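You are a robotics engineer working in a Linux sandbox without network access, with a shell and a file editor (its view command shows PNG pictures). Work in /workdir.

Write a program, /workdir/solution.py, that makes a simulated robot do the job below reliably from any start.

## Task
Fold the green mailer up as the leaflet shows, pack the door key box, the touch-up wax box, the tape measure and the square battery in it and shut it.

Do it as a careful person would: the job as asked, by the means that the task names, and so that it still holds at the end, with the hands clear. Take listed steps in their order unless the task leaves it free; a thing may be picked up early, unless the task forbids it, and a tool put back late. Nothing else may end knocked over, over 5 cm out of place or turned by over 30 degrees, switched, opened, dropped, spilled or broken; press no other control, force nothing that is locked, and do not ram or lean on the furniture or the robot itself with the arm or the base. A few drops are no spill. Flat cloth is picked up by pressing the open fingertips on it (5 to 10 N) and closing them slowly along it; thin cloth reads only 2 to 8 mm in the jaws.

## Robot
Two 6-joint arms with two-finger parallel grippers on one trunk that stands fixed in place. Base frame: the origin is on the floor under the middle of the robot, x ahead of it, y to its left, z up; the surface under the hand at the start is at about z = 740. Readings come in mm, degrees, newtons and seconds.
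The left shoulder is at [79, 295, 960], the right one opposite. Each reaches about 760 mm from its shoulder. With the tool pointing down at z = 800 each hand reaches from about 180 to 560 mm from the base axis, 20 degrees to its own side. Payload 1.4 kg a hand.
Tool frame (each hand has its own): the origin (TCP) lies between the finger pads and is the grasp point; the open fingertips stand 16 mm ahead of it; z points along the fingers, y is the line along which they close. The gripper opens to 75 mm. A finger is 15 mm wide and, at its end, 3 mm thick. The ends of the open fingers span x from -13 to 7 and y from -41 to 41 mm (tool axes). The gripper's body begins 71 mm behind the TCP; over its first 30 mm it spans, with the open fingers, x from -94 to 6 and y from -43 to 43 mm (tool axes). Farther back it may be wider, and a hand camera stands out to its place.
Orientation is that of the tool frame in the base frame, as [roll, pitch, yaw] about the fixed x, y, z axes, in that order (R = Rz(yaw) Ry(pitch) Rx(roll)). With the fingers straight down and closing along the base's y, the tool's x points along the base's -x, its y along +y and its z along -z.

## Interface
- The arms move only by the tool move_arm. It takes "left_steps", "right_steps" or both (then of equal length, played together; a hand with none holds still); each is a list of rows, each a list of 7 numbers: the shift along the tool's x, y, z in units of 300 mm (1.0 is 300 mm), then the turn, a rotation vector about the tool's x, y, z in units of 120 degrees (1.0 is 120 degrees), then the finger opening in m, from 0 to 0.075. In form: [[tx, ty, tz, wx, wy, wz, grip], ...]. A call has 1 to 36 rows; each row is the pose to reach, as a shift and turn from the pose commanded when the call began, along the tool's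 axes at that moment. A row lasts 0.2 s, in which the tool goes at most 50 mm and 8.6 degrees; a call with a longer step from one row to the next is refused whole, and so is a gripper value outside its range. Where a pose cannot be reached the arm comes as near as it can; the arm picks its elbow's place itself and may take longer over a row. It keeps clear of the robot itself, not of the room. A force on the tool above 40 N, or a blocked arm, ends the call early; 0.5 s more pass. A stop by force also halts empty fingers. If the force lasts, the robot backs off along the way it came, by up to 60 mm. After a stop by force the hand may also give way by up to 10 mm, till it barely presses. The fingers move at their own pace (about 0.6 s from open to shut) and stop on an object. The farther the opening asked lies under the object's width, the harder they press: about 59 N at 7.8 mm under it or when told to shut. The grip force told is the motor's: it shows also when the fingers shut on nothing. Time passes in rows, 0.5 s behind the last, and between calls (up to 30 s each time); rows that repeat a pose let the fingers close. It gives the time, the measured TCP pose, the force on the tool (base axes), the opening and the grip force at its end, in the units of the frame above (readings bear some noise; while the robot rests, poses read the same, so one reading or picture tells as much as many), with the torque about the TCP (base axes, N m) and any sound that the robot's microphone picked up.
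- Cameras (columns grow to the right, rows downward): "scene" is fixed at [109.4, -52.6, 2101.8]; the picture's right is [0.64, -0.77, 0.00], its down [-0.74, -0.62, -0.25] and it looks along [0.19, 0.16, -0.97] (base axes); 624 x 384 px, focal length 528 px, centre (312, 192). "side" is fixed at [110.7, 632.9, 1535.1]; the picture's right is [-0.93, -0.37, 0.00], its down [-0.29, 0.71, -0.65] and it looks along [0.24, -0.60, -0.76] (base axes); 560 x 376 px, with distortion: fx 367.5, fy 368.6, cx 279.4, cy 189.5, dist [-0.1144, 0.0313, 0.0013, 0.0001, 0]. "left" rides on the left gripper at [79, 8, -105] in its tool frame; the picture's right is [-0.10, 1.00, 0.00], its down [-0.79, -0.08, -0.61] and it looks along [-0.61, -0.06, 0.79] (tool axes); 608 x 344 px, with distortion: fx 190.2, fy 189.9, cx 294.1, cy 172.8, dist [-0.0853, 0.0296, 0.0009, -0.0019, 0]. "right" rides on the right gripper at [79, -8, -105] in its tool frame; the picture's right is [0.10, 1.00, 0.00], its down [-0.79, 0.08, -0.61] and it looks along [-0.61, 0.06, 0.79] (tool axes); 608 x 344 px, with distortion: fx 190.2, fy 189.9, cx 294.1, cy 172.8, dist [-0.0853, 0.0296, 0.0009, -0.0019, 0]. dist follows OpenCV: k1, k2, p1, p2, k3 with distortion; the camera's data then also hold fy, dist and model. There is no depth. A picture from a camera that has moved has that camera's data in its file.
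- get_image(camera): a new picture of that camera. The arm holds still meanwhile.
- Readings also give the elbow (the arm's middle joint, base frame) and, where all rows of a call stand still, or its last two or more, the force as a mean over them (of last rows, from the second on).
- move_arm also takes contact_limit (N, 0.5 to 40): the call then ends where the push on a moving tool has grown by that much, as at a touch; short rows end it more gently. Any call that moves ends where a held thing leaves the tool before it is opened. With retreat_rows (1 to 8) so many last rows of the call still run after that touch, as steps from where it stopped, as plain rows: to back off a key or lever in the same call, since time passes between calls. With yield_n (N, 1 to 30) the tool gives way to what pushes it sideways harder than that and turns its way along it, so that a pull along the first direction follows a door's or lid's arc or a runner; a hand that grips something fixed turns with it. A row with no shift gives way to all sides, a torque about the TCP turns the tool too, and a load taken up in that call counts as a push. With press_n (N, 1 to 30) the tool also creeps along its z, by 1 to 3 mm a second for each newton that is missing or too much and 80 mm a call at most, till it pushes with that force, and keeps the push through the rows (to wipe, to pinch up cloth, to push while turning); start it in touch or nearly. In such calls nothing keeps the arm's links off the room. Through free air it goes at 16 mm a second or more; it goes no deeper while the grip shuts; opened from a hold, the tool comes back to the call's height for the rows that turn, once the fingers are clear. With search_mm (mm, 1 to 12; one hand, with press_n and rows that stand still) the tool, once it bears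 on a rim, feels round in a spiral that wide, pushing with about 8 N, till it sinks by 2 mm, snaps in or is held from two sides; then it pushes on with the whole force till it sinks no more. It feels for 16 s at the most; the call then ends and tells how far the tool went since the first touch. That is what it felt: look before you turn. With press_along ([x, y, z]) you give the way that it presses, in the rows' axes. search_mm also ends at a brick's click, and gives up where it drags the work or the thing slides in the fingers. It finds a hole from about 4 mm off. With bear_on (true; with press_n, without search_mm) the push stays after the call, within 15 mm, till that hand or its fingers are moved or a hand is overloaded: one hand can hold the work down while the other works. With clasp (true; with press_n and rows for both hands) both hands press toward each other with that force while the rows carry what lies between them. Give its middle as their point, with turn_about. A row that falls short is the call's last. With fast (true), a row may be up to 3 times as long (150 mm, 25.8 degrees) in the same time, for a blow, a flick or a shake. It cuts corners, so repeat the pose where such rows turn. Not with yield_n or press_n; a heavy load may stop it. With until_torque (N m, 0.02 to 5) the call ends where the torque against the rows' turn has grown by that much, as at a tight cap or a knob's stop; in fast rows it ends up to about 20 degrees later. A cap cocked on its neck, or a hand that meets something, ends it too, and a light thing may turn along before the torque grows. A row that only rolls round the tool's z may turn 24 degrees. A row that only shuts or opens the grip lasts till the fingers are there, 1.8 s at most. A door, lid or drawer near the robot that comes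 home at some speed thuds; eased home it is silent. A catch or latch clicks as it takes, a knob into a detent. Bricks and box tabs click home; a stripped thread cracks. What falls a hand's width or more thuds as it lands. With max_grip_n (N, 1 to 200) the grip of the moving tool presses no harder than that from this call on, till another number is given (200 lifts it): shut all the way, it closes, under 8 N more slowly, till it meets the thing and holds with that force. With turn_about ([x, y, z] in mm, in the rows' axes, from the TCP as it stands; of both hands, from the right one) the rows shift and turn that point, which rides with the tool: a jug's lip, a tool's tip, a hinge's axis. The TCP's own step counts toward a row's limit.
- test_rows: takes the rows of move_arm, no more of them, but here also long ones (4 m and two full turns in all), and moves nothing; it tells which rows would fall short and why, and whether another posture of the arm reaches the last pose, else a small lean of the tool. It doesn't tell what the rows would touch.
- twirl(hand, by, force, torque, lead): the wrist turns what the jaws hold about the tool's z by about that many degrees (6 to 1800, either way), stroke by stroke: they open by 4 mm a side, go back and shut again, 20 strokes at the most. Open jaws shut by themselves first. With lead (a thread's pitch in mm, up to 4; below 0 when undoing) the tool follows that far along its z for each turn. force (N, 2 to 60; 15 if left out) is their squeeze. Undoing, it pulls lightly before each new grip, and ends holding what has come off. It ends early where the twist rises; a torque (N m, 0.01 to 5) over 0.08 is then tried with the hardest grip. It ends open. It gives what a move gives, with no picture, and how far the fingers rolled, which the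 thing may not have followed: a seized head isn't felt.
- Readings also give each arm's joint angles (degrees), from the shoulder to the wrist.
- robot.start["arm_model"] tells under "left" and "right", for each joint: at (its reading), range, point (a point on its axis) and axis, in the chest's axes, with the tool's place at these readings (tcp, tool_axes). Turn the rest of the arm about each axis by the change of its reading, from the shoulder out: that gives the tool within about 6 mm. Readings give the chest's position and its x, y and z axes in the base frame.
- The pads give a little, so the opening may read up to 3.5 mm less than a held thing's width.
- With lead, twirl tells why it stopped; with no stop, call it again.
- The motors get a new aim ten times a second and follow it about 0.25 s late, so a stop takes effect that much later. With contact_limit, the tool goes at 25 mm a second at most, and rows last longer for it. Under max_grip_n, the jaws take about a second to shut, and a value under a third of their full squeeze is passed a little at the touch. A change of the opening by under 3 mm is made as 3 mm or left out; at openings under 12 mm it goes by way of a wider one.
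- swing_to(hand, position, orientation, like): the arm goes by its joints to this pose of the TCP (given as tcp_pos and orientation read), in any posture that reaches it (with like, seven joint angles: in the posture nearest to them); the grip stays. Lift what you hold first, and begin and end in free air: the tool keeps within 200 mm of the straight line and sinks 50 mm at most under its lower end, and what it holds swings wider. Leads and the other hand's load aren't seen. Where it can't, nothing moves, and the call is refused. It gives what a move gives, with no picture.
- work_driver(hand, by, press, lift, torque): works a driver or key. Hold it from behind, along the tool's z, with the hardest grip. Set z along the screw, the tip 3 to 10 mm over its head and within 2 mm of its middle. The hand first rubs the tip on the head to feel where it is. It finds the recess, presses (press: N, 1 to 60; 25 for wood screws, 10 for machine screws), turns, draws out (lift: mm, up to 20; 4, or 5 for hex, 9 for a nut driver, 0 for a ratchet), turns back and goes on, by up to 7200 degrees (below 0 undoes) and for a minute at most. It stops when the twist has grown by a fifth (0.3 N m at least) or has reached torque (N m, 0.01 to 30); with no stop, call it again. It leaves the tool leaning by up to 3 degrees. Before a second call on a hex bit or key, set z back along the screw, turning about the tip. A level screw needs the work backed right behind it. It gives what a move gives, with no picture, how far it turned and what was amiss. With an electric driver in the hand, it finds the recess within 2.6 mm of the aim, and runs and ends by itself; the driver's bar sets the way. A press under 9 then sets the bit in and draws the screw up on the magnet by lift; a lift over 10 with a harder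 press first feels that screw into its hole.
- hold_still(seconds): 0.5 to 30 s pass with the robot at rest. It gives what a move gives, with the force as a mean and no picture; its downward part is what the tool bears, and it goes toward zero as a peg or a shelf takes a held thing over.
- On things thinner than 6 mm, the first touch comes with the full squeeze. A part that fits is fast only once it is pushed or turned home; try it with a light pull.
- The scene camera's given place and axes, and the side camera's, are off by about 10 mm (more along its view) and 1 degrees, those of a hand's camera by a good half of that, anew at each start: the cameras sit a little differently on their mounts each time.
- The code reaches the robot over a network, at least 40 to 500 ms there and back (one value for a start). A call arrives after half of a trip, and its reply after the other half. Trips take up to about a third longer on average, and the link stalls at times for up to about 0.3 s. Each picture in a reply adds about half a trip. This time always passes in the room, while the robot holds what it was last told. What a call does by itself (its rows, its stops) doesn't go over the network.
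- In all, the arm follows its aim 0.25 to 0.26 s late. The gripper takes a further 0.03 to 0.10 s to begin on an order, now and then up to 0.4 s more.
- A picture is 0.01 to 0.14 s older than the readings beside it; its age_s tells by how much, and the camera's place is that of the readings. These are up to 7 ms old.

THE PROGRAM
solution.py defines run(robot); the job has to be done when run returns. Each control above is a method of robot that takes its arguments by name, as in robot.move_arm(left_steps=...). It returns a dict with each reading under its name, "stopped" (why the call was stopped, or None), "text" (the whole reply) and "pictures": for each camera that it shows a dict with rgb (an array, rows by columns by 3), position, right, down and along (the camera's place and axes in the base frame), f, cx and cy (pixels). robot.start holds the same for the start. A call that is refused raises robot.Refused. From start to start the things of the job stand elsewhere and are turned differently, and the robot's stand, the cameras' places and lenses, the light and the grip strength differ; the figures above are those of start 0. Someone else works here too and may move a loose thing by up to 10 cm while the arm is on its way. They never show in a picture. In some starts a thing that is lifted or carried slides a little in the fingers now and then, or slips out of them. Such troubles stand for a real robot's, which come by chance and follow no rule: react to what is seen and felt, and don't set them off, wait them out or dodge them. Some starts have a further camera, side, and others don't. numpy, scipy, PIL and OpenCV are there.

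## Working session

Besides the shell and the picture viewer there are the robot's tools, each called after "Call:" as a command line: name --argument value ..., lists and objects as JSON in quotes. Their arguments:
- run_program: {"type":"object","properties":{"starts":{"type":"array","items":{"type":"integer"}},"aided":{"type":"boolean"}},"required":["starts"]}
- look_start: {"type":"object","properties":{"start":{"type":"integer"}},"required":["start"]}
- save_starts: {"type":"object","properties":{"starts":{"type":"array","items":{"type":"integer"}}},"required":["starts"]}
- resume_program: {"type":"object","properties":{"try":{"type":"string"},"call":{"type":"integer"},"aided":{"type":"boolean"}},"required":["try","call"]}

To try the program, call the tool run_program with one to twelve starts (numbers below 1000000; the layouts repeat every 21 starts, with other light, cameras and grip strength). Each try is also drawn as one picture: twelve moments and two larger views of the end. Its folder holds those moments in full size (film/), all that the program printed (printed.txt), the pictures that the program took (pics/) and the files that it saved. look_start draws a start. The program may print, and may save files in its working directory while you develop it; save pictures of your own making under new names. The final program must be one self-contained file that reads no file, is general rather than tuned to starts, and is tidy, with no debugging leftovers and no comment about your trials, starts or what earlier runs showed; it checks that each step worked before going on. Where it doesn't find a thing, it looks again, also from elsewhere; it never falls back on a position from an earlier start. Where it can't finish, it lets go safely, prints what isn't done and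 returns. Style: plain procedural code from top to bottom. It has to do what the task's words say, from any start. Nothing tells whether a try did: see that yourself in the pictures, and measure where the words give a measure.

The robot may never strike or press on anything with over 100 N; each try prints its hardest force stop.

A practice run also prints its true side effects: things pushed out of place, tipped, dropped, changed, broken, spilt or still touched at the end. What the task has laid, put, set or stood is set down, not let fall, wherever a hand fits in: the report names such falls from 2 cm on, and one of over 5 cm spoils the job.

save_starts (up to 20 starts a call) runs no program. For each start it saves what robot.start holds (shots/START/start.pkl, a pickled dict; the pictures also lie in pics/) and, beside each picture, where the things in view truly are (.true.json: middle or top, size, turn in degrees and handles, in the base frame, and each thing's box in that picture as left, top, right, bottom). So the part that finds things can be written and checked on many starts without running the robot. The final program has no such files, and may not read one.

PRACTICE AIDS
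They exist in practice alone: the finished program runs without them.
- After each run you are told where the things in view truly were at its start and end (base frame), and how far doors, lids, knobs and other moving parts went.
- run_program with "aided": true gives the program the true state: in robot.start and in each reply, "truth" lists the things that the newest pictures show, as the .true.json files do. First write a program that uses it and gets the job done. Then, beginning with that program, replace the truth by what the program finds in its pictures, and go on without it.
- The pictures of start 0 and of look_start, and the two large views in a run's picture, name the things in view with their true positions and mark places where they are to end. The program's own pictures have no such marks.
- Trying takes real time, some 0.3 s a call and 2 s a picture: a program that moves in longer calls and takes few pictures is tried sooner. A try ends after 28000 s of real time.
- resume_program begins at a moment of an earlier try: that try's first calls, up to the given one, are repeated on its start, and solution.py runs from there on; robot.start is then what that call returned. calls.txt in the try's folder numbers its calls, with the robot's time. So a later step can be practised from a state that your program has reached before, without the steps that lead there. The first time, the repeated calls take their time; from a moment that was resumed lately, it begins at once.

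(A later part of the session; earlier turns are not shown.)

```bash
cd /workdir && cat src/c_see.py src/c_things.py
```

```text
# ---------------------------------------------------------------- pictures

def project(pic, C, points):
    """Pixels and depths of points for a camera standing at the frame C."""
    local = (np.asarray(points, float) - C[:3, 3]) @ C[:3, :3]
    depth = local[..., 2]
    x, y = local[..., 0] / np.maximum(depth, 1.0), local[..., 1] / np.maximum(depth, 1.0)
    k1, k2, p1, p2, k3 = np.zeros(5) if pic.get('dist') is None else pic['dist']
    r2 = np.minimum(x * x + y * y, 4.0)
    k = 1 + r2 * (k1 + r2 * (k2 + r2 * k3))
    x, y = x * k + 2 * p1 * x * y + p2 * (r2 + 2 * x * x), y * k + p1 * (r2 + 2 * y * y) + 2 * p2 * x * y
    pixels = np.stack([pic['f'] * x + pic['cx'], (pic.get('fy') or pic['f']) * y + pic['cy']], -1) - 0.5
    return np.clip(pixels, -5000, 5000), depth


def level_point(pic, C, pixel, height):
    """The point at this height above the table that a camera without distortion shows at the pixel."""
    ray = C[:3, :3] @ np.r_[(np.asarray(pixel) - [pic['cx'], pic['cy']]) / pic['f'], 1]
    return C[:3, 3] + ray * (TABLE + height - C[2, 3]) / ray[2]


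def sample(image, pixels):
    """The image's values at these pixels, and zero beyond its border."""
    flat = pixels.reshape(-1, 2).astype(np.float32)
    block = np.resize(flat, (len(flat) // 512 + 1, 512, 2))
    values = cv2.remap(image, block, None, cv2.INTER_LINEAR)
    return values.reshape(-1, *image.shape[2:])[:len(flat)].reshape(*pixels.shape[:-1], *image.shape[2:])


def fill(mask, pixels, value):
    cv2.fillPoly(mask, [np.round(8 * pixels).astype(np.int32)], value, shift=3)


def green_share(rgb):
    """How much of each pixel is green card, from 0 to 1."""
    red, green, blue = np.moveaxis(rgb, -1, 0)
    hue = np.minimum(green - (red + blue) / 2, 1.3 * (green - red) + 0.04 * green) / (red + green + blue + 15)
    smooth = cv2.blur(hue, (5, 5))
    low = np.percentile(smooth, 25)
    card = smooth[smooth > low + 0.06]
    high = np.median(card) if len(card) > 200 else low + 0.14
    return np.clip((hue - low) / (high - low), 0, 1).astype(np.float32)


def brown_lines(rgb):
    """How much each pixel lies on a thin brown line, as the card's cut edges do, from 0 to 1."""
    red, green, blue = np.moveaxis(cv2.GaussianBlur(rgb, (0, 0), 0.6), -1, 0)
    lines = cv2.morphologyEx((2 * red - green - blue) / (red + green + blue + 30), cv2.MORPH_TOPHAT, np.ones((7, 7)))
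    return cv2.dilate(np.clip(lines / 0.12 - 0.25, 0, 1), np.ones((3, 3)))


def photo(camera):
    reply = S['robot'].get_image(camera=camera)
    S['reply'] = {**S['reply'], **reply}
    pic = dict(reply['pictures'][camera], name=camera, arms=[bulk(hand, where(hand), width(hand)) for hand in HANDS if hand != camera])
    pic['rgb'] = np.asarray(pic['rgb'], np.float32)
    pic['green'] = green_share(pic['rgb'])
    pic['given'] = frame(aim(pic['along'], pic['right']), pic['position'])
    if camera in HANDS:
        pic.update(tool=reading(camera), joints=joints_for(camera, reading(camera)), width=width(camera))
    return pic


def posed(pic):
    """The picture with its camera's frame as now known, a mask of what the robot does not hide, and what speaks for card."""
    name, clear = pic['name'], np.ones(pic['green'].shape, np.float32)
    if name in HANDS:
        C = true_pose(name, pic['joints'], S['error'][name]) @ S['mount'][name]
        finger = np.vstack([FINGER, [(11, 22, -68), (-40, 22, -68), (-80, 0, -50)]]) + pic['width'] / 2 * Y
        body = [(12, -45, -60), (12, 45, -60), (5, 52, -90), (-20, 52, -140), (-20, -52, -140), (5, -52, -90)]
        for shape in (finger, finger * [1, -1, 1], body):
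            fill(clear, project(pic, S['mount'][name], shape)[0], 0)
    else:
        C = S.get('scene', pic['given'])
    for centres, radii in pic['arms']:
        for pixel, depth, radius in zip(*project(pic, C, centres), radii):
            if depth > 60:
                cv2.circle(clear, (int(pixel[0]), int(pixel[1])), int(pic['f'] * radius / depth), 0, -1)
    clear = cv2.erode(clear, np.ones((7, 7)), borderValue=0)
    tint = cv2.blur(pic['rgb'] + 4, (3, 3))
    tint /= tint.sum(-1, keepdims=True)
    grey = np.linalg.norm(tint - np.median(tint, (0, 1)), axis=-1) < 0.1
    evidence = pic['green'] - grey * (1 - pic['green'])
    return dict(pic, camera=C, clear=clear, evidence=evidence * clear, brown=brown_lines(pic['rgb']) * clear)


def normals_in_picture(pixels, ahead):
    along = ahead - pixels
    return np.stack([along[:, 1], -along[:, 0]], 1) / (np.linalg.norm(along, axis=1)[:, None] + 1e-9)


def best_step(score, offsets, reach):
    """The offset and the height of each row's peak, with a slight liking for the middle."""
    k = np.clip(np.argmax(score * (1 - 0.3 * (offsets / reach) ** 2), 1), 1, len(offsets) - 2)
    before, peak, after = (score[np.arange(len(k)), k + step] for step in (-1, 0, 1))
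    return offsets[k] + 0.5 * np.clip(0.5 * (before - after) / np.minimum(before - 2 * peak + after, -1e-6), -1, 1), peak


# ---------------------------------------------------------------- seeing the mailer

def silhouette(pic, C, place, folds):
    pixels = project(pic, C, folded(on_table(place), folds, RIM_POINT + CARD / 2 * Z))[0]
    mask = np.zeros(pic['green'].shape, np.float32)
    for number in range(len(PANELS)):
        fill(mask, pixels[RIM_PANEL == number], 1)
    return mask


def agreement(pics, place, folds):
    """The area in mm2 that these pictures show green where the mailer would be, less the area that they show grey."""
    return sum(np.vdot(pic['evidence'], silhouette(pic, pic['camera'], place, folds))
               * (np.linalg.norm(pic['camera'][:3, 3] - on_table(place)[:3, 3]) / pic['f']) ** 2 for pic in pics)


def top_edge(pics, place, folds, name):
    """How clearly these pictures show a cut edge along the top of this panel."""
    rim, beyond = (folded(on_table(place), folds, RIM_POINT + CARD / 2 * Z + d) for d in (0, RIM_NORMAL))
    top = rim[(RIM_PANEL == list(PANELS).index(name)) & (beyond[:, 2] > rim[:, 2] + 0.6)]
    return sum(sample(pic['brown'], project(pic, pic['camera'], top)[0]).mean() for pic in pics if len(top))


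def best_shift(pic, mask, reach):
    """How well at best the mask covers the picture's green when shifted by up to reach pixels, and by what shift."""
    left, top, wide, high = cv2.boundingRect(mask.astype(np.uint8))
    if not wide:
        return 0.0, np.zeros(2)
    field = np.pad(pic['evidence'], reach)[top:top + high + 2 * reach, left:left + wide + 2 * reach]
    _, score, _, corner = cv2.minMaxLoc(cv2.matchTemplate(field, mask[top:top + high, left:left + wide], cv2.TM_CCORR))
    return score, np.array(corner) - reach


def rough_place(scene, place, folds, turns, reach):
    """The mailer's place from the scene picture, sought within reach of this place and at these turns from it."""
    C, found = scene['camera'], []
    middle = project(scene, C, on_table(place)[:3, 3])[0]
    for turn in turns:
        mask = silhouette(scene, C, place + turn * Z, folds)
        score, shift = best_shift(scene, mask, int(reach * scene['f'] / (C[2, 3] - TABLE)))
        found.append((score, *level_point(scene, C, middle + 0.5 + shift, 0)[:2], wrapped(place[2] + turn)))
    return np.array(max(found)[1:])


def find_edges(pic, C, place, folds, reach):
    """The rim points that stand against the background: panels, points, the edges' pixels and normals, and how many were sought."""
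    box = on_table(place)
    rim = folded(box, folds, RIM_POINT)
    outward, face = (((folded(box, folds, RIM_POINT + d) - rim) * (C[:3, 3] - rim)).sum(1) > 0 for d in (RIM_NORMAL, Z))
    points = RIM_POINT + CARD * Z * (outward != face)[:, None]
    (pixels, depth), (ahead, _), (inside, _) = (project(pic, C, folded(box, folds, p)) for p in (
        points, points + np.cross(RIM_NORMAL, Z), RIM_POINT - 2 * RIM_NORMAL + CARD / 2 * Z))
    normals = normals_in_picture(pixels, ahead)
    normals *= np.sign(((pixels - inside) * normals).sum(1))[:, None]
    mask = silhouette(pic, C, place, folds)
    inner, near, far = (sample(mask, pixels + d * normals) > 0.5 for d in (-2, 2.5, reach + 3))
    sought = inner & ~near & ~far & (depth > 20) & (sample(pic['clear'], pixels) > 0.99)
    offsets = np.arange(-reach - 3, reach + 3.01, 0.5)
    run = np.cumsum(sample(pic['green'], pixels[:, None] + offsets[:, None] * normals[:, None]), 1)
    shift, strength = best_step((2 * run[:, 6:-6] - run[:, :-12] - run[:, 12:]) / 6, offsets[6:-6] + 0.25, reach)
    found = pixels + shift[:, None] * normals
    seen = sought & (strength > 0.35) & (sample(pic['clear'], found) > 0.99)
    return RIM_PANEL[seen], points[seen], found[seen], normals[seen], sought.sum()


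def fit_outline(pics, place, guess, free, place_sigma, camera_sigmas, reaches):
    """Fit the mailer's place, the free folds and the cameras to the edges in these pictures.

    Gives the place, the folds, the cameras' frames, the last camera's covariance, and how many edge points fit and were sought.
    """
    def unpack(x):
        cameras = [nudged(pic['camera'], by) for pic, by in zip(pics, x[3 + len(free):].reshape(-1, 6))]
        return x[:3], {**guess, **dict(zip(free, x[3:]))}, cameras

    def misses(x):
        place, folds, cameras = unpack(x)
        return np.concatenate([((project(pic, C, folded(on_table(place), folds, points, numbers))[0] - found) * normals).sum(1)
                               for pic, C, (numbers, points, found, normals, _) in zip(pics, cameras, edges)])

    x = centre = np.r_[place, [guess[name] for name in free], np.zeros(6 * len(pics))]
    sigma = np.r_[[place_sigma] * 3, [3] * len(free), np.repeat(camera_sigmas, 3)]
    for reach in reaches:
        place, folds, cameras = unpack(x)
        edges = [find_edges(pic, C, place, folds, reach) for pic, C in zip(pics, cameras)]
        x, cover = solve(misses, x, centre, sigma, max(0.7, reach / 4), 2)
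    return *unpack(x), cover[-6:, -6:], np.sum(np.abs(misses(x)) < 1.2), sum(edge[-1] for edge in edges)


def recognise(pics, changed, turns, reach):
    """Update the mailer's place and folds from these pictures, the scene's first, and tell whether its outline fits them."""
    folds = dict(S['folds'])
    place = rough_place(pics[0], S['place'], folds, turns, reach)
    loose = [] if not folds['back'] else ['lid'] if folds['left outer'] > 80 else ['front', 'back', 'lid']
    free = [name for name in FOLDS if name in (*changed, *loose)]
    cameras = [(1.0, 0.03)] + [(1.2, 0.4)] * (len(pics) - 1)

    def liking(name, angle):
        tried = {**folds, name: angle}
        cut = top_edge(pics, place, tried, name) if name.endswith(('ear', 'front')) else 0
        return agreement(pics, place, tried) + 1200 * cut - 3 * abs(angle - S['folds'][name])

    for _ in range(2):
        for name in changed:
            folds[name] = max(range(-20, 131, 5), key=lambda angle: liking(name, angle))
        place = rough_place(pics[0], place, folds, range(-4, 5, 2), 25)
        place, folds, _, _, hits, sought = fit_outline(pics, place, folds, free, 10, cameras, (7, 5, 3, 2))
    if hits > max(40, 0.5 * sought):
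        S['place'], S['folds'] = place, dict(folds, base=folds['base'] * (folds['base'] > 5))
    return hits > max(40, 0.5 * sought)


def survey(*changed):
    """Look at the mailer with the scene camera and the free hands' cameras, and note its place and the changed folds."""
    free_hands = [hand for hand in HANDS if hand not in (S['holder'], S['carrying'])]
    for aside in (0, 90):
        stand_back(*free_hands)
        if aside:
            drive({hand: [shifted(lookout(hand), [-20, aside * side_of(hand), -40])] for hand in free_hands}, rest=1)
        S['pictures'] = [posed(photo(camera)) for camera in ('scene', *free_hands)]
        if recognise(S['pictures'], changed, range(-24, 25, 4), 130) or recognise(S['pictures'], FOLDS, range(-180, 180, 5), 300):
            return
    raise RuntimeError('the mailer is not to be made out')


def glance(*changed):
    """Note the mailer's place and the changed folds from all three cameras, with the hands where they are."""
    pics = [posed(photo(camera)) for camera in ('scene', *HANDS)]
    expect(recognise(pics, changed, range(-24, 25, 4), 130), 'the mailer is not to be made out')


def expect_in_place():
    """Make sure with the scene camera that the mailer still lies where it was last seen."""
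    scene = posed(photo('scene'))
    place = rough_place(scene, S['place'], S['folds'], range(-24, 25, 4), 130)
    gain = agreement([scene], place, S['folds']) - max(0, agreement([scene], S['place'], S['folds']))
    expect(gain < 2000 or np.linalg.norm(wrapped(place - S['place'])) < 9, 'the mailer has been moved')


# ---------------------------------------------------------------- calibration

def fit_mount(hand, pics):
    """Find how the hand's camera sits, from the outlines of the open fingers in its pictures."""
    pic, given = pics[0], inv(pics[0]['tool']) @ pics[0]['given']
    points, ahead = [], []
    for a, b, count in zip(FINGER, FINGER[1:], (8, 6, 1, 1, 7, 9, 5)):
        for side in (1, -1):
            for share in (np.arange(count) + 0.5) / count * 0.8 + 0.1:
                points.append((a + share * (b - a) + 37.5 * Y) * [1, side, 1])
                ahead.append(points[-1] + side * unit(b - a) * [1, side, 1])
    rgb = cv2.GaussianBlur(np.mean([p['rgb'] for p in pics], 0), (0, 0), 0.7)
    light = rgb[..., 1] + 1.5 * np.maximum(0, rgb[..., 1] - (rgb[..., 0] + rgb[..., 2]) / 2)

    def outline(x):
        pixels = project(pic, nudged(given, x), points)[0]
        return pixels, normals_in_picture(pixels, project(pic, nudged(given, x), ahead)[0])

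    def contrast(x):
        pixels, normals = outline(x)
        outside, inside = sample(light, pixels + 3 * normals), sample(light, pixels - 3 * normals)
        return np.minimum((outside - inside) / (outside + inside + 10), 0.25).mean()

    x = max((np.array([a, b, c, 0, 0, 0.0]) for a in range(-15, 16, 3) for b in range(-9, 10, 3) for c in range(-18, 19, 3)), key=contrast)
    for reach in (5, 3, 2, 2):
        pixels, normals = outline(x)
        offsets = np.arange(-reach - 1, reach + 1.01, 0.5)
        profile = sample(light, pixels[:, None] + offsets[:, None] * normals[:, None])
        found = pixels + best_step(profile[:, 4:] - profile[:, :-4], offsets[2:-2], 10 * reach)[0][:, None] * normals
        x, _ = solve(lambda x: ((outline(x)[0] - found) * normals).sum(1), x, 0, [10] * 3 + [0.6] * 3, max(0.4, reach / 5), 4)
    S['mount'][hand] = nudged(given, x)


def sight_blank(pic):
    """Where the hand's camera stood in the flat blank's frame, and the weight of that sighting; None if the outline does not fit."""
    pic = posed(pic)
    across_px, down_px = best_shift(pic, silhouette(pic, pic['camera'], S['place'], {}), 30)[1]
    pic['camera'] = pic['camera'] @ frame(rot([down_px, -across_px, 0], np.degrees(0.8 / pic['f'])), np.zeros(3))
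    _, _, (C,), cover, hits, sought = fit_outline([pic], S['place'], {}, [], 0.001, [30, 8], (16, 10, 6, 4, 3, 3))
    if hits < max(50, 0.5 * sought):
        return None
    lever = np.eye(6)
    lever[:3, 3:] = np.radians(np.cross(np.eye(3), C[:3, 3] - (C @ inv(S['mount'][pic['name']]))[:3, 3])).T
    noise = 4 * cover + lever @ np.diag([0.8] * 3 + [0.2] * 3) ** 2 @ lever.T
    return pic, inv(on_table(S['place'])) @ C, np.linalg.inv(np.linalg.cholesky(noise))


def fit_arms(sightings):
    """Fit the errors of both arms and the blank's place to the sightings."""
    def unpack(x):
        return dict(zip(HANDS, x[3:].reshape(2, -1)))

    def residuals(x):
        misses = []
        for pic, C, weight in sightings:
            hand, seen = pic['name'], on_table(x[:3]) @ C
            reckoned = true_pose(hand, pic['joints'], unpack(x)[hand]) @ S['mount'][hand]
            misses.append(weight @ np.r_[reckoned[:3, 3] - seen[:3, 3], turn_of(reckoned @ inv(seen))])
        return np.concatenate(misses)

    x = np.r_[S['place'], S['error']['left'], S['error']['right']]
    x, _ = solve(residuals, x, np.r_[S['place'], 0 * x[3:]], np.r_[[100] * 3, ERROR_SIGMA, ERROR_SIGMA], 1.5, 4)
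    S['place'], S['error'] = x[:3], unpack(x)


def study_poses(hand):
    """Poses over the flat blank, like those that the hand will work in."""
    s = side_of(hand)
    courses = (((400, 110, 870), (0, 0, -1), (-1, 0, 0)), ((400, 150, 830), (0.1, -1.2, -1), (-1, 0, 0)),
               ((390, 130, 850), (0.15, -0.6, -1), (-0.5, -1, 0)), ((400, 30, 850), (0.5, 0, -1), (-1, 0, 0)),
               ((390, -10, 840), (0, -0.25, -1), (-1, 0.4, 0)), ((360, 60, 830), (0, -0.7, -1), (0, 1, 0)))
    return [lookout(hand)] + [frame(aim(np.multiply(z, [1, s, 1]), np.multiply(x, [1, s, 1])), np.multiply(p, [1, s, 1])) for p, z, x in courses]


def find_blank(scene):
    place = rough_place(scene, np.array([400.0, 0, 0]), {}, range(-180, 180, 5), 300)
    place, _, _, _, hits, sought = fit_outline([scene], rough_place(scene, place, {}, range(-6, 7), 30), {}, [], 10, [(0.01, 0.01)], (5, 3, 2))
    expect(hits > max(40, 0.3 * sought), 'the flat mailer is not to be seen')
    return place


def calibrate():
    """Use the flat blank as a target to learn how the cameras sit and how far the arms' readings are off."""
    stand_back(*HANDS)
    S['place'] = first = find_blank(posed(photo('scene')))
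    sightings = []
    for hand in HANDS:
        pics = []
        for T in study_poses(hand):
            move(hand, *by_joints(hand, T), grip=75, step=42, turn=7.5, rest=1)
            pics.append(photo(hand))
        stand_back(hand)
        fit_mount(hand, pics)
        for some in (pics[:2], pics[2:]):
            sightings += [sighting for sighting in map(sight_blank, some) if sighting]
            expect(sightings, "the hands' cameras do not make the flat mailer out")
            fit_arms(sightings)
    S['goal'] = {hand: where(hand) for hand in HANDS}
    scene = posed(photo('scene'))
    last = find_blank(scene)
    expect(np.linalg.norm(wrapped(last - first)) < 4, 'the mailer was moved while it was being measured')
    expect(len(sightings) >= 9, "the hands' cameras do not make the flat mailer out")
    scene['camera'] = on_table(S['place']) @ inv(on_table(last)) @ scene['camera']
    S['scene'] = fit_outline([scene], S['place'], {}, [], 0.001, [(10, 0.5)], (3, 2, 2))[2][0]


# ---------------------------------------------------------------- seeing the things

THICK = 17.0
SIZE = {'door key box': (65, 40), 'touch-up wax box': (70, 28), 'tape measure': (44, 44), 'square battery': (48, 26)}
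HUE = {'touch-up wax box': (1, 0.1), 'tape measure': (0.2, 1), 'square battery': (-0.6, -0.8)}  # red over green, green over blue
CLEAR = {'door key box': 0.4, 'touch-up wax box': 0.22, 'tape measure': 0.2, 'square battery': 0.12}  # least contrast of the outline


def table_points(height):
    """Points 5 mm apart all over the table's reachable part."""
    return np.stack(np.meshgrid(np.arange(150, 731, 5), np.arange(-520, 521, 5), TABLE + height), -1)[:, :, 0]


def likeness(pic, name):
    """How much each pixel looks like this thing: the key box is white, the others go by their hue."""
    light = np.log(cv2.GaussianBlur(pic['rgb'], (0, 0), 0.6) + 12)
    pixels = project(pic, pic['camera'], table_points(0)[20:-20, 20:-25])[0]
    bare = (sample(pic['clear'], pixels) > 0.9) & (sample(pic['green'], pixels) < 0.3)
    light -= np.median(sample(light, pixels)[bare], 0) if bare.any() else np.median(light, (0, 1))
    hue = light[..., :2] - light[..., 1:]
    if name in HUE:
        a, b = unit(HUE[name])
        return (hue @ [a, b] - np.abs(hue @ [-b, a])) / 0.6
    white, size = light.min(-1), int(180 * pic['f'] / (pic['camera'][2, 3] - TABLE))
    grey = pic['clear'] * (np.linalg.norm(hue, axis=-1) < 0.25)
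    table = grey * (white > -0.6)
    around = cv2.blur(white * table, (size, size)) / (cv2.blur(table, (size, size)) + 1e-3)
    shade = cv2.erode(silhouette(pic, pic['camera'], S['place'], S['folds']), np.ones((5, 5)))
    return grey * (white - around + shade) / 0.35


def stand_out(pic, like, name, places):
    """How clearly the thing's outline shows on all four sides at each of these places."""
    sides = []
    for quarter in range(4):
        half, span = np.roll(SIZE[name], quarter) / 2
        out = np.stack([cos(places[:, 2] + 90 * quarter), sin(places[:, 2] + 90 * quarter), 0 * places[:, 2]], 1)
        middle = places * [1, 1, 0] + TABLE * Z + half * out
        edge = middle[:, None] + np.linspace(-0.85, 0.85, 7)[:, None] * span * np.cross(Z, out)[:, None]
        comb = edge[:, :, None] + np.array([-4, -2.5, -1, 1, 2.5, 4])[:, None] * out[:, None, None]
        steps = []
        for height in (THICK, 0):
            pixels = project(pic, pic['camera'], comb + height * Z)[0]
            steps.append((sample(like, pixels) @ [1, 1, 1, -1, -1, -1] * sample(pic['clear'], pixels).min(2)).mean(1) / 3)
        facing = ((pic['camera'][:3, 3] - middle) * out).sum(1) > 0
        sides.append(np.where(facing, np.maximum(*steps), steps[0]))
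    return np.prod(np.maximum(sides, 0.002), 0) ** 0.25


def spot_thing(pic, name, near=None):
    """The thing's likeliest place in this picture, anywhere or within 60 mm of a place, and how clearly it shows there (over 1 is clear)."""
    like, points = np.clip((1 if near is None else 4) * likeness(pic, name), 0, 1).astype(np.float32), table_points(THICK)
    pixels = project(pic, pic['camera'], points)[0]
    above = cv2.GaussianBlur(sample(like * pic['clear'], pixels), (0, 0), 1.6)
    around = np.sort([np.roll(above, (round(11 * cos(a)), round(11 * sin(a))), (0, 1)) for a in range(0, 360, 30)], 0)
    blobs = above - around[-2]
    blobs[((points - pic['camera'][:3, 3]) ** 2).sum(-1) > 4.2 * pic['f'] * (pic['camera'][2, 3] - TABLE)] = 0
    if near is not None:
        blobs[np.linalg.norm(points[..., :2] - near[:2], axis=-1) > 60] = 0
    peaks = (blobs == cv2.dilate(blobs, np.ones((5, 5)))) & (blobs > 0.01)
    best = 0.0, None
    for place in [*points[peaks][np.argsort(-blobs[peaks])[:5]] * [1, 1, 0], *[near] * (near is not None)]:
        for shift, turn, count in ((10, 90, 7), (3, 9, 3), (1, 3, 3)):
            places = place + np.stack(np.meshgrid(*[np.linspace(-shift, shift, 7)] * 2, np.linspace(-turn, turn, 2 * count + 1)), -1).reshape(-1, 3)
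            scores = stand_out(pic, like, name, places)
            place = places[np.argmax(scores)]
        if scores.max() / CLEAR[name] > best[0]:
            best = scores.max() / CLEAR[name], place
    return best


def search_poses(hand):
    """Poses from which the hand's camera sees the inner, the outer and the nearest parts of its side of the table."""
    s = side_of(hand)
    sideways = aim(-Z, s * Y)
    return [upright(hand, [370, 50 * s, 925], 10), frame(sideways, [390, 420 * s, 930]), frame(sideways, [390, 220 * s, 960])]


def note_things(pics, names):
    """Note the places of those of these things that the pictures show clearly."""
    for name in names:
        clearness, place = max((spot_thing(pic, name) for pic in pics), key=lambda found: found[0])
        S['things'].pop(name, None)
        if clearness > 1:
            S['things'][name] = place


def find_things(*names):
    """Find these things in the latest pictures or else by looking from elsewhere."""
    note_things(S['pictures'], names)
    for hand in HANDS:
        for T in search_poses(hand):
            missing = [name for name in names if name not in S['things']]
            if missing:
                travel(hand, T, grip=75)
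                move(hand)
                note_things([posed(photo('scene')), posed(photo(hand))], missing)
        stand_back(hand)
    for name in names:
        expect(name in S['things'], f'the {name} is not to be seen')
```

```bash
cd /workdir && cat src/d_fold.py
```

```text
# ---------------------------------------------------------------- poses

WORK = np.array([395.0, 0.0, -90.0])  # where the mailer is finished, with its lid away from the robot


def pose(point, z, x, jaw=(0, 0, 0), box=None):
    """The hand's pose with its tips at this point of the box frame; jaw leads from their middle to the tip that is meant."""
    R = aim(z, x)
    tip = TIP + np.sign(R[:, 1] @ jaw) * np.linalg.norm(jaw) * Y
    return (on_table(S['place']) if box is None else box) @ frame(R, point - R @ tip)


def in_box(*vector):
    return rot(Z, S['place'][2]) @ vector


# ---------------------------------------------------------------- laying the blank crosswise

def drag_blank(goal, limit):
    """Slide the flat blank toward the goal under one fingertip of each hand, by 50 degrees at most and not beyond x = limit."""
    start, turn = on_table(S['place']), wrapped(goal[2] - S['place'][2])
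    boxes = []
    for share in np.linspace(0, 50 / max(abs(turn), 50), 7):
        R = rot(Z, S['place'][2] + share * turn)
        box = frame(R, (1 - share) * apply(start, MIDDLE) + share * apply(on_table(goal), MIDDLE) - R @ MIDDLE)
        boxes.append(shifted(box, X * min(0, limit - apply(box, RIM_POINT)[:, 0].max())) if share else box)
    spots = np.array([(u, v, CARD) for u in range(-190, 191, 10) for v in range(-90, 251, 10)
                      if abs(u) < 60 or (abs(v) < 35 and not 70 < abs(u) < 100) or (abs(u) < 115 and 70 < abs(v) < 90)])
    tracks = np.stack([apply(box, spots) for box in boxes], 1)
    paths, pulls = {}, {}
    for hand in HANDS:
        liked = [np.clip(limit - 220, 350, 400), tracks[:, :, 1].mean() + 110 * side_of(hand)]
        track = tracks[np.argmin((((tracks[:, :, :2] - liked) * [1, 1.3]) ** 2).sum(2).max(1))]
        ways = [way / max(1.5, np.linalg.norm(way)) for way in np.diff(track, axis=0, prepend=track[:1])]
        paths[hand] = [upright(hand, point, 15) for point in track]
        pulls[hand] = [pressing(hand, shifted(T, 7 * way), 4 * way - 8 * Z) for T, way in zip(paths[hand], ways)]
    drive({hand: by_joints(hand, shifted(paths[hand][0], 90 * Z)) for hand in HANDS}, dict.fromkeys(HANDS, 0), 42, 7.5)
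    drive({hand: [shifted(paths[hand][0], 22 * Z)] for hand in HANDS})
    expect_in_place()
    drive({hand: [paths[hand][0], pulls[hand][0]] for hand in HANDS}, step=6)
    drive(pulls, step=8, rest=1)
    drive({hand: [pressing(hand, paths[hand][-1], -6 * Z), shifted(paths[hand][-1], 15 * Z)] for hand in HANDS}, step=7)
    drive({hand: [shifted(paths[hand][-1], 90 * Z)] for hand in HANDS})
    S['place'] = np.r_[boxes[-1][:2, 3], S['place'][2] + np.clip(turn, -50, 50)]


# ---------------------------------------------------------------- the front and back walls

def across(v, z, lean, jaw=0.0, beyond=20, box=None):
    """A pose over the blank lying crosswise, a little beyond its middle, with the fingers pointing toward the lid by lean."""
    near = -np.sign(cos(S['place'][2]))
    return pose([-near * beyond, v, z], [0, sin(lean), -cos(lean)], near * X, jaw * Y, box)


def on_front(angle, radius=34, raised=0):
    """The hand gripping the front wall at this angle, with the base raised about the back crease."""
    box = on_table(S['place']) @ panel_frames({'base': raised})['base']
    return across(-54 - radius * cos(angle), CARD / 2 + radius * sin(angle), 90 - angle, box=box)


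def behind(end, radius, angle, lean):
    """The shut fingers against the outside of the front wall (end -1) or of the back wall (end 1)."""
    return across(end * (54 + radius * cos(angle) + 4 * sin(angle)), CARD / 2 + radius * sin(angle) - 4 * cos(angle), -end * lean)


def lift_front_edge(hand):
    """Pinch the front wall between its edge and the base and roll the hand, so that the edge stays raised."""
    travel(hand, across(-42, 70, 2.5, 37.5, 28), grip=75)
    move(hand, across(-42, 25, 2.5, 37.5, 28))
    expect_in_place()
    move(hand, across(-42, -38, 2.5, 37.5, 28), step=6, rest=1)
    move(hand, grip=0, max_grip_n=12, rest=3)
    jaw = width(hand) / 2
    expect(jaw > 22, "the fingers missed the front wall's edge")
    move(hand, across(-42, -38, -22, jaw, 28), turn=3, rest=15)
    move(hand, across(-42, -10, -22, jaw, 28), step=8)
    move(hand, grip=75, rest=1)
    move(hand, across(-42, 30, -22, 37.5, 28), step=10, max_grip_n=200)
    S['folds']['front'] += 7


def slide_mailer(hand, goal):
    """Slide the mailer in the hand to this place, turning it before moving it away from the robot."""
    start, held = S['place'], inv(on_table(S['place'])) @ S['goal'][hand]
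    way = np.r_[goal[:2] - start[:2], wrapped(goal[2] - start[2])]
    places = [start + way * [share ** 2, share, share] for share in np.linspace(0, 1, 7)]
    move(hand, *[shifted(on_table(place) @ held, 2 * Z) for place in places], step=12, turn=3.5, rest=1)
    S['place'] = goal.copy()


def crease_long_walls(hand, goal):
    """Take the front wall by its raised edge, bend the back crease by lifting the base, then bend the front crease."""
    back, wall, tipped = other(hand), S['folds']['front'], S['folds']['base']
    if wall + 3 * tipped < 30:
        way = [across(-150, 40, 60, -17), across(-126, 4, 60, -17), across(-88, 4, 60, -17)]
    else:
        way = [on_front(wall, radius, tipped) for radius in (110, 80, 34)]
    drive({hand: by_joints(hand, shifted(way[0], 30 * Z), way[0]), back: by_joints(back, across(130, 100, -30))}, {hand: 34, back: 0}, 42, 7.5)
    expect_in_place()
    move(hand, *way[1:], step=6, rest=1)
    move(hand, on_front(max(30 - tipped, wall), raised=tipped), grip=0, rest=3)
    expect(width(hand) > 1.2, 'the fingers did not get under the front wall')
    slide_mailer(hand, goal)
    drive({hand: [on_front(30)], back: [across(100, 60, -30), across(85, 25, -30)]})
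    move(back, across(85, 1, -30), pressing(back, across(85, 0, -30), -14 * Z), step=5)
    move(hand, *[on_front(30 - a / 4, raised=a) for a in range(10, 71, 10)], rest=2)
    move(back, across(85, 1, -30), across(85, 15, -30), step=8)
    drive({hand: [on_front(30 - a / 4, raised=a) for a in (60, 45, 30, 15, 0)],
           back: [across(100, 50, -30), across(130, 100, -30), across(140, 140, -30)]})
    move(hand, *[on_front(a) for a in (45, 60, 75, 90, 105, 118, 100, 85, 70, 60)])
    move(hand, grip=30, rest=1)
    move(hand, on_front(60, 90))
    S['folds'].update(base=0, front=55, back=30)


def fingertip(hand):
    return apply(inv(on_table(S['place'])) @ where(hand), TIP)


def bend_over(hand, end, course):
    """Push a long wall over with the shut fingers. The course gives its angle, their lean and their push inward and downward."""
    path = [pressing(hand, behind(end, 46, angle, lean), in_box(0, -end * inward, -down)) for angle, lean, inward, down in course]
    move(hand, *path, step=6, rest=3)
    _, v, z = fingertip(hand)
    expect(z > 14 and -42 < end * v - 54 < -14, 'the fingers slid off the wall')
    return path


def overfold_long_walls(hand):
    """Press both long walls far over and hold them there, so that they spring back to upright."""
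    back = other(hand)
    drive({hand: by_joints(hand, across(-125, 130, 12)), back: by_joints(back, across(60, 170, -25))}, dict.fromkeys(HANDS, 0), 42, 7.5)
    expect_in_place()
    move(back, across(36, 110, -25), across(24, 18 + 0.6 * S['folds']['base'], -25))
    move(back, across(24, 1, -25), pressing(back, across(24, 0, -25), -14 * Z), step=5)
    move(hand, across(-125, 30, 12), across(-90, 34, 12))
    front = bend_over(hand, -1, ((75, 14, 2, 0), (92, 20, 3.5, 0), (115, 35, 4.2, 2.5), (138, 50, 3, 6)))
    held = fingertip(hand)
    move(back, across(24, 1, -25), across(24, 20, -25), step=8)
    S['place'] = S['place'] + in_box(0, fingertip(hand)[1] - held[1], 0)
    move(back, across(80, 120, -25), across(220, 190, -40), across(300, 130, -55), across(290, 40, -60), across(210, 35, -60))
    move(back, *[behind(1, *p) for p in ((150, 28, 60), (150, 45, 60), (145, 62, 60), (100, 70, 60), (65, 75, 60), (48, 82, 55))], step=12)
    rear = bend_over(back, 1, ((90, 50, 3, 0.5), (115, 40, 4.3, 3.5), (140, 25, 3, 7.5)))
    S['reply'] = S['robot'].hold_still(seconds=25)
    move(back, *rear[::-1], behind(1, 45, 70, 55), across(130, 60, -55), step=10)
    move(hand, *front[::-1], across(-125, 60, 12), step=10)
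    drive({hand: [across(-140, 150, 20)], back: [across(210, 120, -45)]})
    S['folds'].update(base=0, front=82, back=82)


# ---------------------------------------------------------------- holding the mailer by its front wall

def over_front(hand, u, z, lean, wall, out=0):
    """The hand astride the front wall, which stands at the angle wall, with its camera and its lean toward its own side."""
    s = -side_of(hand)
    box = on_table(S['place']) @ frame(rot(X, 90 - wall), -54 * Y)
    return pose([s * u, -out, z], [-s * sin(lean), 0, -cos(lean)], s * X, box=box)


def holding(hand, wall):
    return over_front(hand, 44, 38, 36, wall)


def turn_mailer(hand):
    wall = S['folds']['front']
    travel(other(hand), upright(other(hand), [350, -380 * side_of(hand), 900], 0))
    travel(hand, across(100, 250, -25), across(0, 245, -25), across(-45, 170, -12, beyond=-10), grip=60)
    move(hand, over_front(hand, 30, 80, 15, wall, 5))
    expect_in_place()
    move(hand, over_front(hand, 30, 34, 15, wall, 5), step=10)
    move(hand, over_front(hand, 30, 34, 15, wall), grip=0, rest=3)
    expect(width(hand) > 1.2, 'the fingers missed the front wall')
    slide_mailer(hand, WORK)
    move(hand, grip=50, rest=1)
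    move(hand, over_front(hand, 30, 100, 15, wall))


def take_front(hand, wall):
    """Grip the front wall, set it to this angle and press the mailer down with it."""
    now = S['folds']['front']
    wide = over_front(hand, 44, 38, 36, now, 4)
    travel(hand, shifted(wide, in_box(-side_of(hand) * 90, -25, 80)), grip=54)
    move(hand, shifted(wide, 45 * Z))
    expect_in_place()
    move(hand, wide, step=10)
    move(hand, holding(hand, now), grip=0, rest=3)
    expect(width(hand) > 1.2, 'the fingers missed the front wall')
    S['holder'] = hand
    slide_mailer(hand, WORK)
    move(hand, pressing(hand, holding(hand, wall), -10 * Z), step=6)
    S['folds']['front'] = wall


def release_front():
    hand, S['holder'] = S['holder'], None
    loose = holding(hand, S['folds']['front'])
    move(hand, loose, step=8)
    move(hand, grip=44, rest=1)
    move(hand, shifted(loose, 45 * Z), shifted(loose, in_box(-side_of(hand) * 90, -25, 80)))


# ---------------------------------------------------------------- ears and wings

# The flap's angle, the hand's lean outward and toward the robot, its twist and the fingertips' height.
EAR_COURSE = {'back': np.array([(-35, 42, 0, 0, 23), (10, 42, 0, 0, 23), (45, 42, 4, 0, 27), (90, 38, 20, 10, 30),
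                                (125, 32, 28, 10, 28), (160, 28, 32, 10, 27)]),
              'front': np.array([(-35, 30, 10, 20, 24), (0, 30, 10, 20, 24), (45, 30, 5, 20, 27), (90, 30, 0, 15, 27),
                                 (125, 25, -5, 15, 27), (148, 25, -10, 15, 27)])}
WING_COURSE = np.array([(0, 55, -10, 0, 108), (45, 50, 2, 0, 108), (90, 42, 20, 10, 108), (125, 38, 30, 10, 108), (175, 34, 38, 10, 108)])


def on_flap(hand, u, v, course, angle):
    s = -side_of(hand)
    _, out, near, twist, z = between(course, angle)
    return pose([s * u, v, z], [-s * sin(out) / cos(out), sin(near) / cos(near), -1], [-s * cos(twist), -sin(twist), 0])


def fold_ear(hand, wall):
    """Push the ear of the front or back wall round with the shut fingers, far enough to stay turned in."""
    s, end = -side_of(hand), 1 if wall == 'back' else -1
    angles = np.arange(-35, 161, 15)
    path = [on_flap(hand, 85 + 36 * cos(a) + 6 * sin(a), end * (58 - 36 * sin(a) + 6 * cos(a)), EAR_COURSE[wall], a) for a in angles]
    pushes = [pressing(hand, T, in_box(-s * sin(a), -end * cos(a), 0) * np.clip(a / 10, 0, 2.5)) for T, a in zip(path, angles)]
    travel(hand, shifted(path[0], in_box(s * 70, 0, 50)), grip=0)
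    move(hand, shifted(path[0], in_box(s * 40, 0, 10)), path[0])
    move(hand, *pushes, step=6, turn=3.5, rest=12)
    move(hand, *path[:-7:-1], shifted(path[-7], in_box(s * 70, 0, 20)), step=15)
    S['folds'][f'{hand} {wall} ear'] = 90


def fold_wing(hand):
    s = -side_of(hand)
    angles = np.linspace(0, 152 if S['folds'][hand + ' wing'] < 30 else 168, 12)
    radii = np.interp(angles, [0, 45, 100, 150], [38, 31, 31, 36])
    path = [on_flap(hand, 77 + r * cos(a) + 3 * sin(a), 54 - 6 * cos(a) - r * sin(a), WING_COURSE, a) for a, r in zip(angles, radii)]
    pushes = [pressing(hand, T, 4.5 * in_box(-s * sin(a), -cos(a), 0)) for T, a in zip(path, angles)]
    travel(hand, shifted(path[0], in_box(s * 110, -30, 30)), grip=0)
    move(hand, shifted(path[0], in_box(s * 50, 30, 10)), shifted(path[0], in_box(0, 30, 0)))
    move(hand, *pushes, step=5, turn=3, rest=12)
    move(hand, *path[:3:-1], shifted(path[4], in_box(s * 80, -10, 20)), step=15)
    S['folds'][hand + ' wing'] = 90


# ---------------------------------------------------------------- the side walls

# The angle of the outer wall and of the roll over it, the hand's lean outward and toward the robot, and its opening.
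ROLL = ((65, 45, 60, 10, 40), (80, 60, 58, 15, 66), (90, 80, 52, 20, 72), (92, 100, 42, 25, 64), (92, 120, 30, 25, 54),
        (92, 140, 18, 25, 42), (92, 160, 8, 25, 28), (91, 170, 4, 25, 19), (90, 180, -2, 25, 12))


def from_side(hand, u, v, z, lean, near=0, jaw=0.0):
    """A pose at the mailer's end on the hand's own side; with jaw, the point is the inner fingertip."""
    s = -side_of(hand)
    R = rot(Y, s * lean) @ rot(X, near)
    return pose([s * u, v, z], R @ -Z, R @ -Y, R @ X * -s * jaw)


def right_back_wall(hand):
    """Push the back wall upright from behind."""
    way = [from_side(hand, 200, -5, 50, 58), from_side(hand, 190, 84, 35, 70, 14), from_side(hand, 75, 86, 35, 70, 12)]
    move(hand, *way, grip=0)
    move(hand, pressing(hand, from_side(hand, 75, 57, 35, 70, 10), in_box(0, -4, 0)), step=6, rest=5)
    move(hand, way[2], step=10)
    move(hand, *way[1::-1])


def get_under_flap(hand):
    """Lift the mailer a little and slide the shut fingers under its side flap."""
    holder = other(hand)
    low = holding(holder, 88)
    drive({holder: [low, shifted(low, 32 * Z)], hand: [from_side(hand, 240, -28, 60, 50), from_side(hand, 240, -28, 25, 50)]}, {hand: 0}, 15)
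    move(hand, from_side(hand, 230, -28, 6, 50), from_side(hand, 196, -28, 6, 56), step=10)
    drive({holder: [shifted(low, 28 * Z), low, pressing(holder, low, -12 * Z)],
           hand: [from_side(hand, 190, -25, 30, 60), from_side(hand, 175, -20, 40, 60), from_side(hand, 160, -15, 46, 60)]}, step=8)


def crease_wall_top(hand):
    """Raise the side flap and press it level over the ears."""
    s = -side_of(hand)
    course = ((143, 64, 64, 1, 0), (119, 78, 68, 2, 0), (92, 83, 72, 3, 0), (78, 81, 76, 5, 2), (69, 73, 80, 4, 5), (66, 64, 82, 2, 8), (66, 60, 82, 2, 10))
    move(hand, *[pressing(hand, from_side(hand, u, -5, z, lean, 10), in_box(-s * inward, 0, -down)) for u, z, lean, inward, down in course], step=5, rest=18)
    move(hand, *[from_side(hand, u, -5, z, lean, 10) for u, z, lean in ((68, 72, 80), (85, 85, 74), (120, 80, 66), (150, 60, 60))], step=10)


def roll_side_wall(hand):
    """Roll the inner wall down into the mailer with one fingertip while the other finger backs the outer wall."""
    move(hand, from_side(hand, 160, -10, 60, 60, 5), step=15)
    for outer, roll, lean, near, opening in ROLL:
        inner = panel_frames({'right outer': outer, 'right top': roll / 2, 'right inner': roll / 2})['right inner']
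        u, _, z = apply(inner, [193, 0, -2 * cos(roll / 2)])
        move(hand, from_side(hand, u, -10, z, lean, near, opening / 2), grip=opening, step=6, turn=3)


def seat_side_wall(hand):
    """Pinch the double wall and tip it inward till both its tabs have clicked."""
    for z in (36, 46, 52, 49):
        if S['clicks'] >= 2:
            break
        move(hand, from_side(hand, 85, -5, z, 6, 25), grip=18, step=5, rest=1)
        move(hand, grip=0, rest=3)
        for lean in (-10, -18):
            move(hand, pressing(hand, from_side(hand, 85, -5, z, lean, 25), -8 * Z), step=4, turn=3, rest=1)
        move(hand, from_side(hand, 85, -5, z, -8, 25), grip=20, step=5, turn=4)
    move(hand, grip=24, rest=1)
    move(hand, from_side(hand, 85, -5, 60, 0, 25), from_side(hand, 100, -15, 100, 10, 25), grip=30)
    S['folds'].update({hand + ' outer': 90, hand + ' top': 90, hand + ' inner': 90, 'back': 88})


def press_side_wall(hand):
    """Lay the shut fingers across the double wall and press it fully down."""
    low = from_side(hand, 66, -5, 59, 80, 10)
    move(hand, from_side(hand, 100, -10, 100, 50, 15), shifted(low, 22 * Z), grip=0, turn=7)
    move(hand, low, pressing(hand, low, -12 * Z), step=6, rest=3)
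    move(hand, shifted(low, 22 * Z), from_side(hand, 170, -20, 110, 55, 10), step=15)


# ---------------------------------------------------------------- the lid

# The angles of the lid and the tuck flap, the fingertip's distance from the flap's crease, the hand's lean toward the robot,
# its opening, and its push toward and round the lid's crease.
TUCKING = ((0, 60, 33, 8, 60, 2, 0.5), (1, 76, 32, 6, 58, 5, 0.5), (3, 92, 33, 3, 52, 6, 0.5))
CLOSING = ((4, 100, 34, 0, 39, 6, 0), (5, 112, 35, 0, 33, 5, 0), (6, 120, 35, 0, 28, 4, 0.5), (20, 120, 35, 8, 28, 3, 2),
           (35, 120, 35, 18, 28, 2.5, 2), (50, 120, 35, 29, 28, 1.5, 2), (62, 120, 35, 37, 28, 1, 2), (71, 120, 35, 43, 28, 0.5, 2))


def lid_frame(panel, lid, tuck=0):
    return panel_frames({'back': 90, 'lid': lid, 'tuck': tuck})[panel]


def holding_tuck(hand, lid, tuck, out=0):
    along = np.array([side_of(hand) * cos(25), -sin(25), 0])
    return pose([-side_of(hand) * 44, 246, CARD / 2] - out * along, along, -Y, box=on_table(S['place']) @ lid_frame('tuck', lid, tuck))


def crease_tuck(hand):
    travel(hand, holding_tuck(hand, 0, 0, 60), grip=50)
    move(hand, holding_tuck(hand, 0, 0), step=12)
    move(hand, grip=0, rest=3)
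    expect(width(hand) > 1.2, 'the fingers missed the tuck flap')
    path = [holding_tuck(hand, -a / 5, a) for a in range(10, 101, 5)]
    move(hand, *path, turn=4, rest=15)
    move(hand, *path[:7:-1], holding_tuck(hand, 0, 52), turn=5)
    move(hand, grip=24, rest=1)
    move(hand, holding_tuck(hand, 0, 52, 70))
    S['folds']['tuck'] = 50


def astride_lid(hand, point, near, jaw):
    s = -side_of(hand)
    R = rot(X, near) @ rot(Y, s * 30)
    return pose(point + s * 5 * X, R @ -Z, R @ X * s, R @ Y * jaw)


def on_tuck(hand, lid, tuck, radius, near, opening, inward=0, closing=0):
    """The front fingertip on the tuck flap, pushing toward the lid's crease and round it."""
    point = apply(lid_frame('tuck', lid, tuck), [0, 216.5 + radius, -1])
    radial = unit([0, 54, 58] - point)
    return pressing(hand, astride_lid(hand, point, near, -opening / 2), in_box(*inward * radial + closing * np.cross(radial, X)))


def on_lid(hand, lid, near, opening, force=0):
    """The rear fingertip on the lid."""
    point = apply(lid_frame('lid', lid), [0, 185, -1])
    return pressing(hand, astride_lid(hand, point, near, opening / 2), force * in_box(0, -cos(lid), -sin(lid)))


def press_tuck(hand):
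    """Put the open fingers astride the lid's top and press the tuck flap level with the front one."""
    def above(height):
        lid = S['folds']['lid']
        return shifted(on_tuck(hand, lid, 60, 33, 8 + 0.58 * lid, 60), height * in_box(0, -sin(lid), cos(lid)))

    travel(hand, shifted(above(40), in_box(-side_of(hand) * 150, -30, 0)), grip=60)
    move(hand, above(36), max_grip_n=9, rest=1)
    glance('lid', 'tuck')
    ajar = S['folds']['lid']
    move(hand, above(32), above(14), step=8)
    for lid, tuck, radius, near, opening, *push in TUCKING:
        move(hand, on_tuck(hand, ajar + lid, tuck, radius, near + 0.58 * ajar, opening, *push), grip=opening, step=6, turn=3)
    glance('lid', 'tuck')
    expect(S['folds']['tuck'] > 70, 'the finger missed the tuck flap')
    return ajar


def shut_lid(hand):
    """Pinch the tuck flap against the lid, lead it in behind the front wall and press the lid home."""
    ajar = press_tuck(hand)
    for lid, tuck, radius, near, opening, *push in CLOSING:
        ahead = ajar if lid < 10 else max(0, ajar + 6 - lid)
        move(hand, on_tuck(hand, lid + ahead, tuck, radius, near + 0.58 * ahead, opening, *push), grip=opening, step=6, turn=3)
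    for lid, near, opening, force in ((72, 25, 42, 3), (74, 10, 56, 4), (80, 0, 66, 6), (90, 0, 66, 10)):
        move(hand, on_lid(hand, lid, near, opening, force), grip=opening, step=5, turn=3)
    move(hand, rest=15, max_grip_n=200)
    move(hand, on_lid(hand, 90, 0, 66), shifted(on_lid(hand, 90, 0, 66), 60 * Z), step=8)
    S['folds'].update(lid=91, tuck=89)
```

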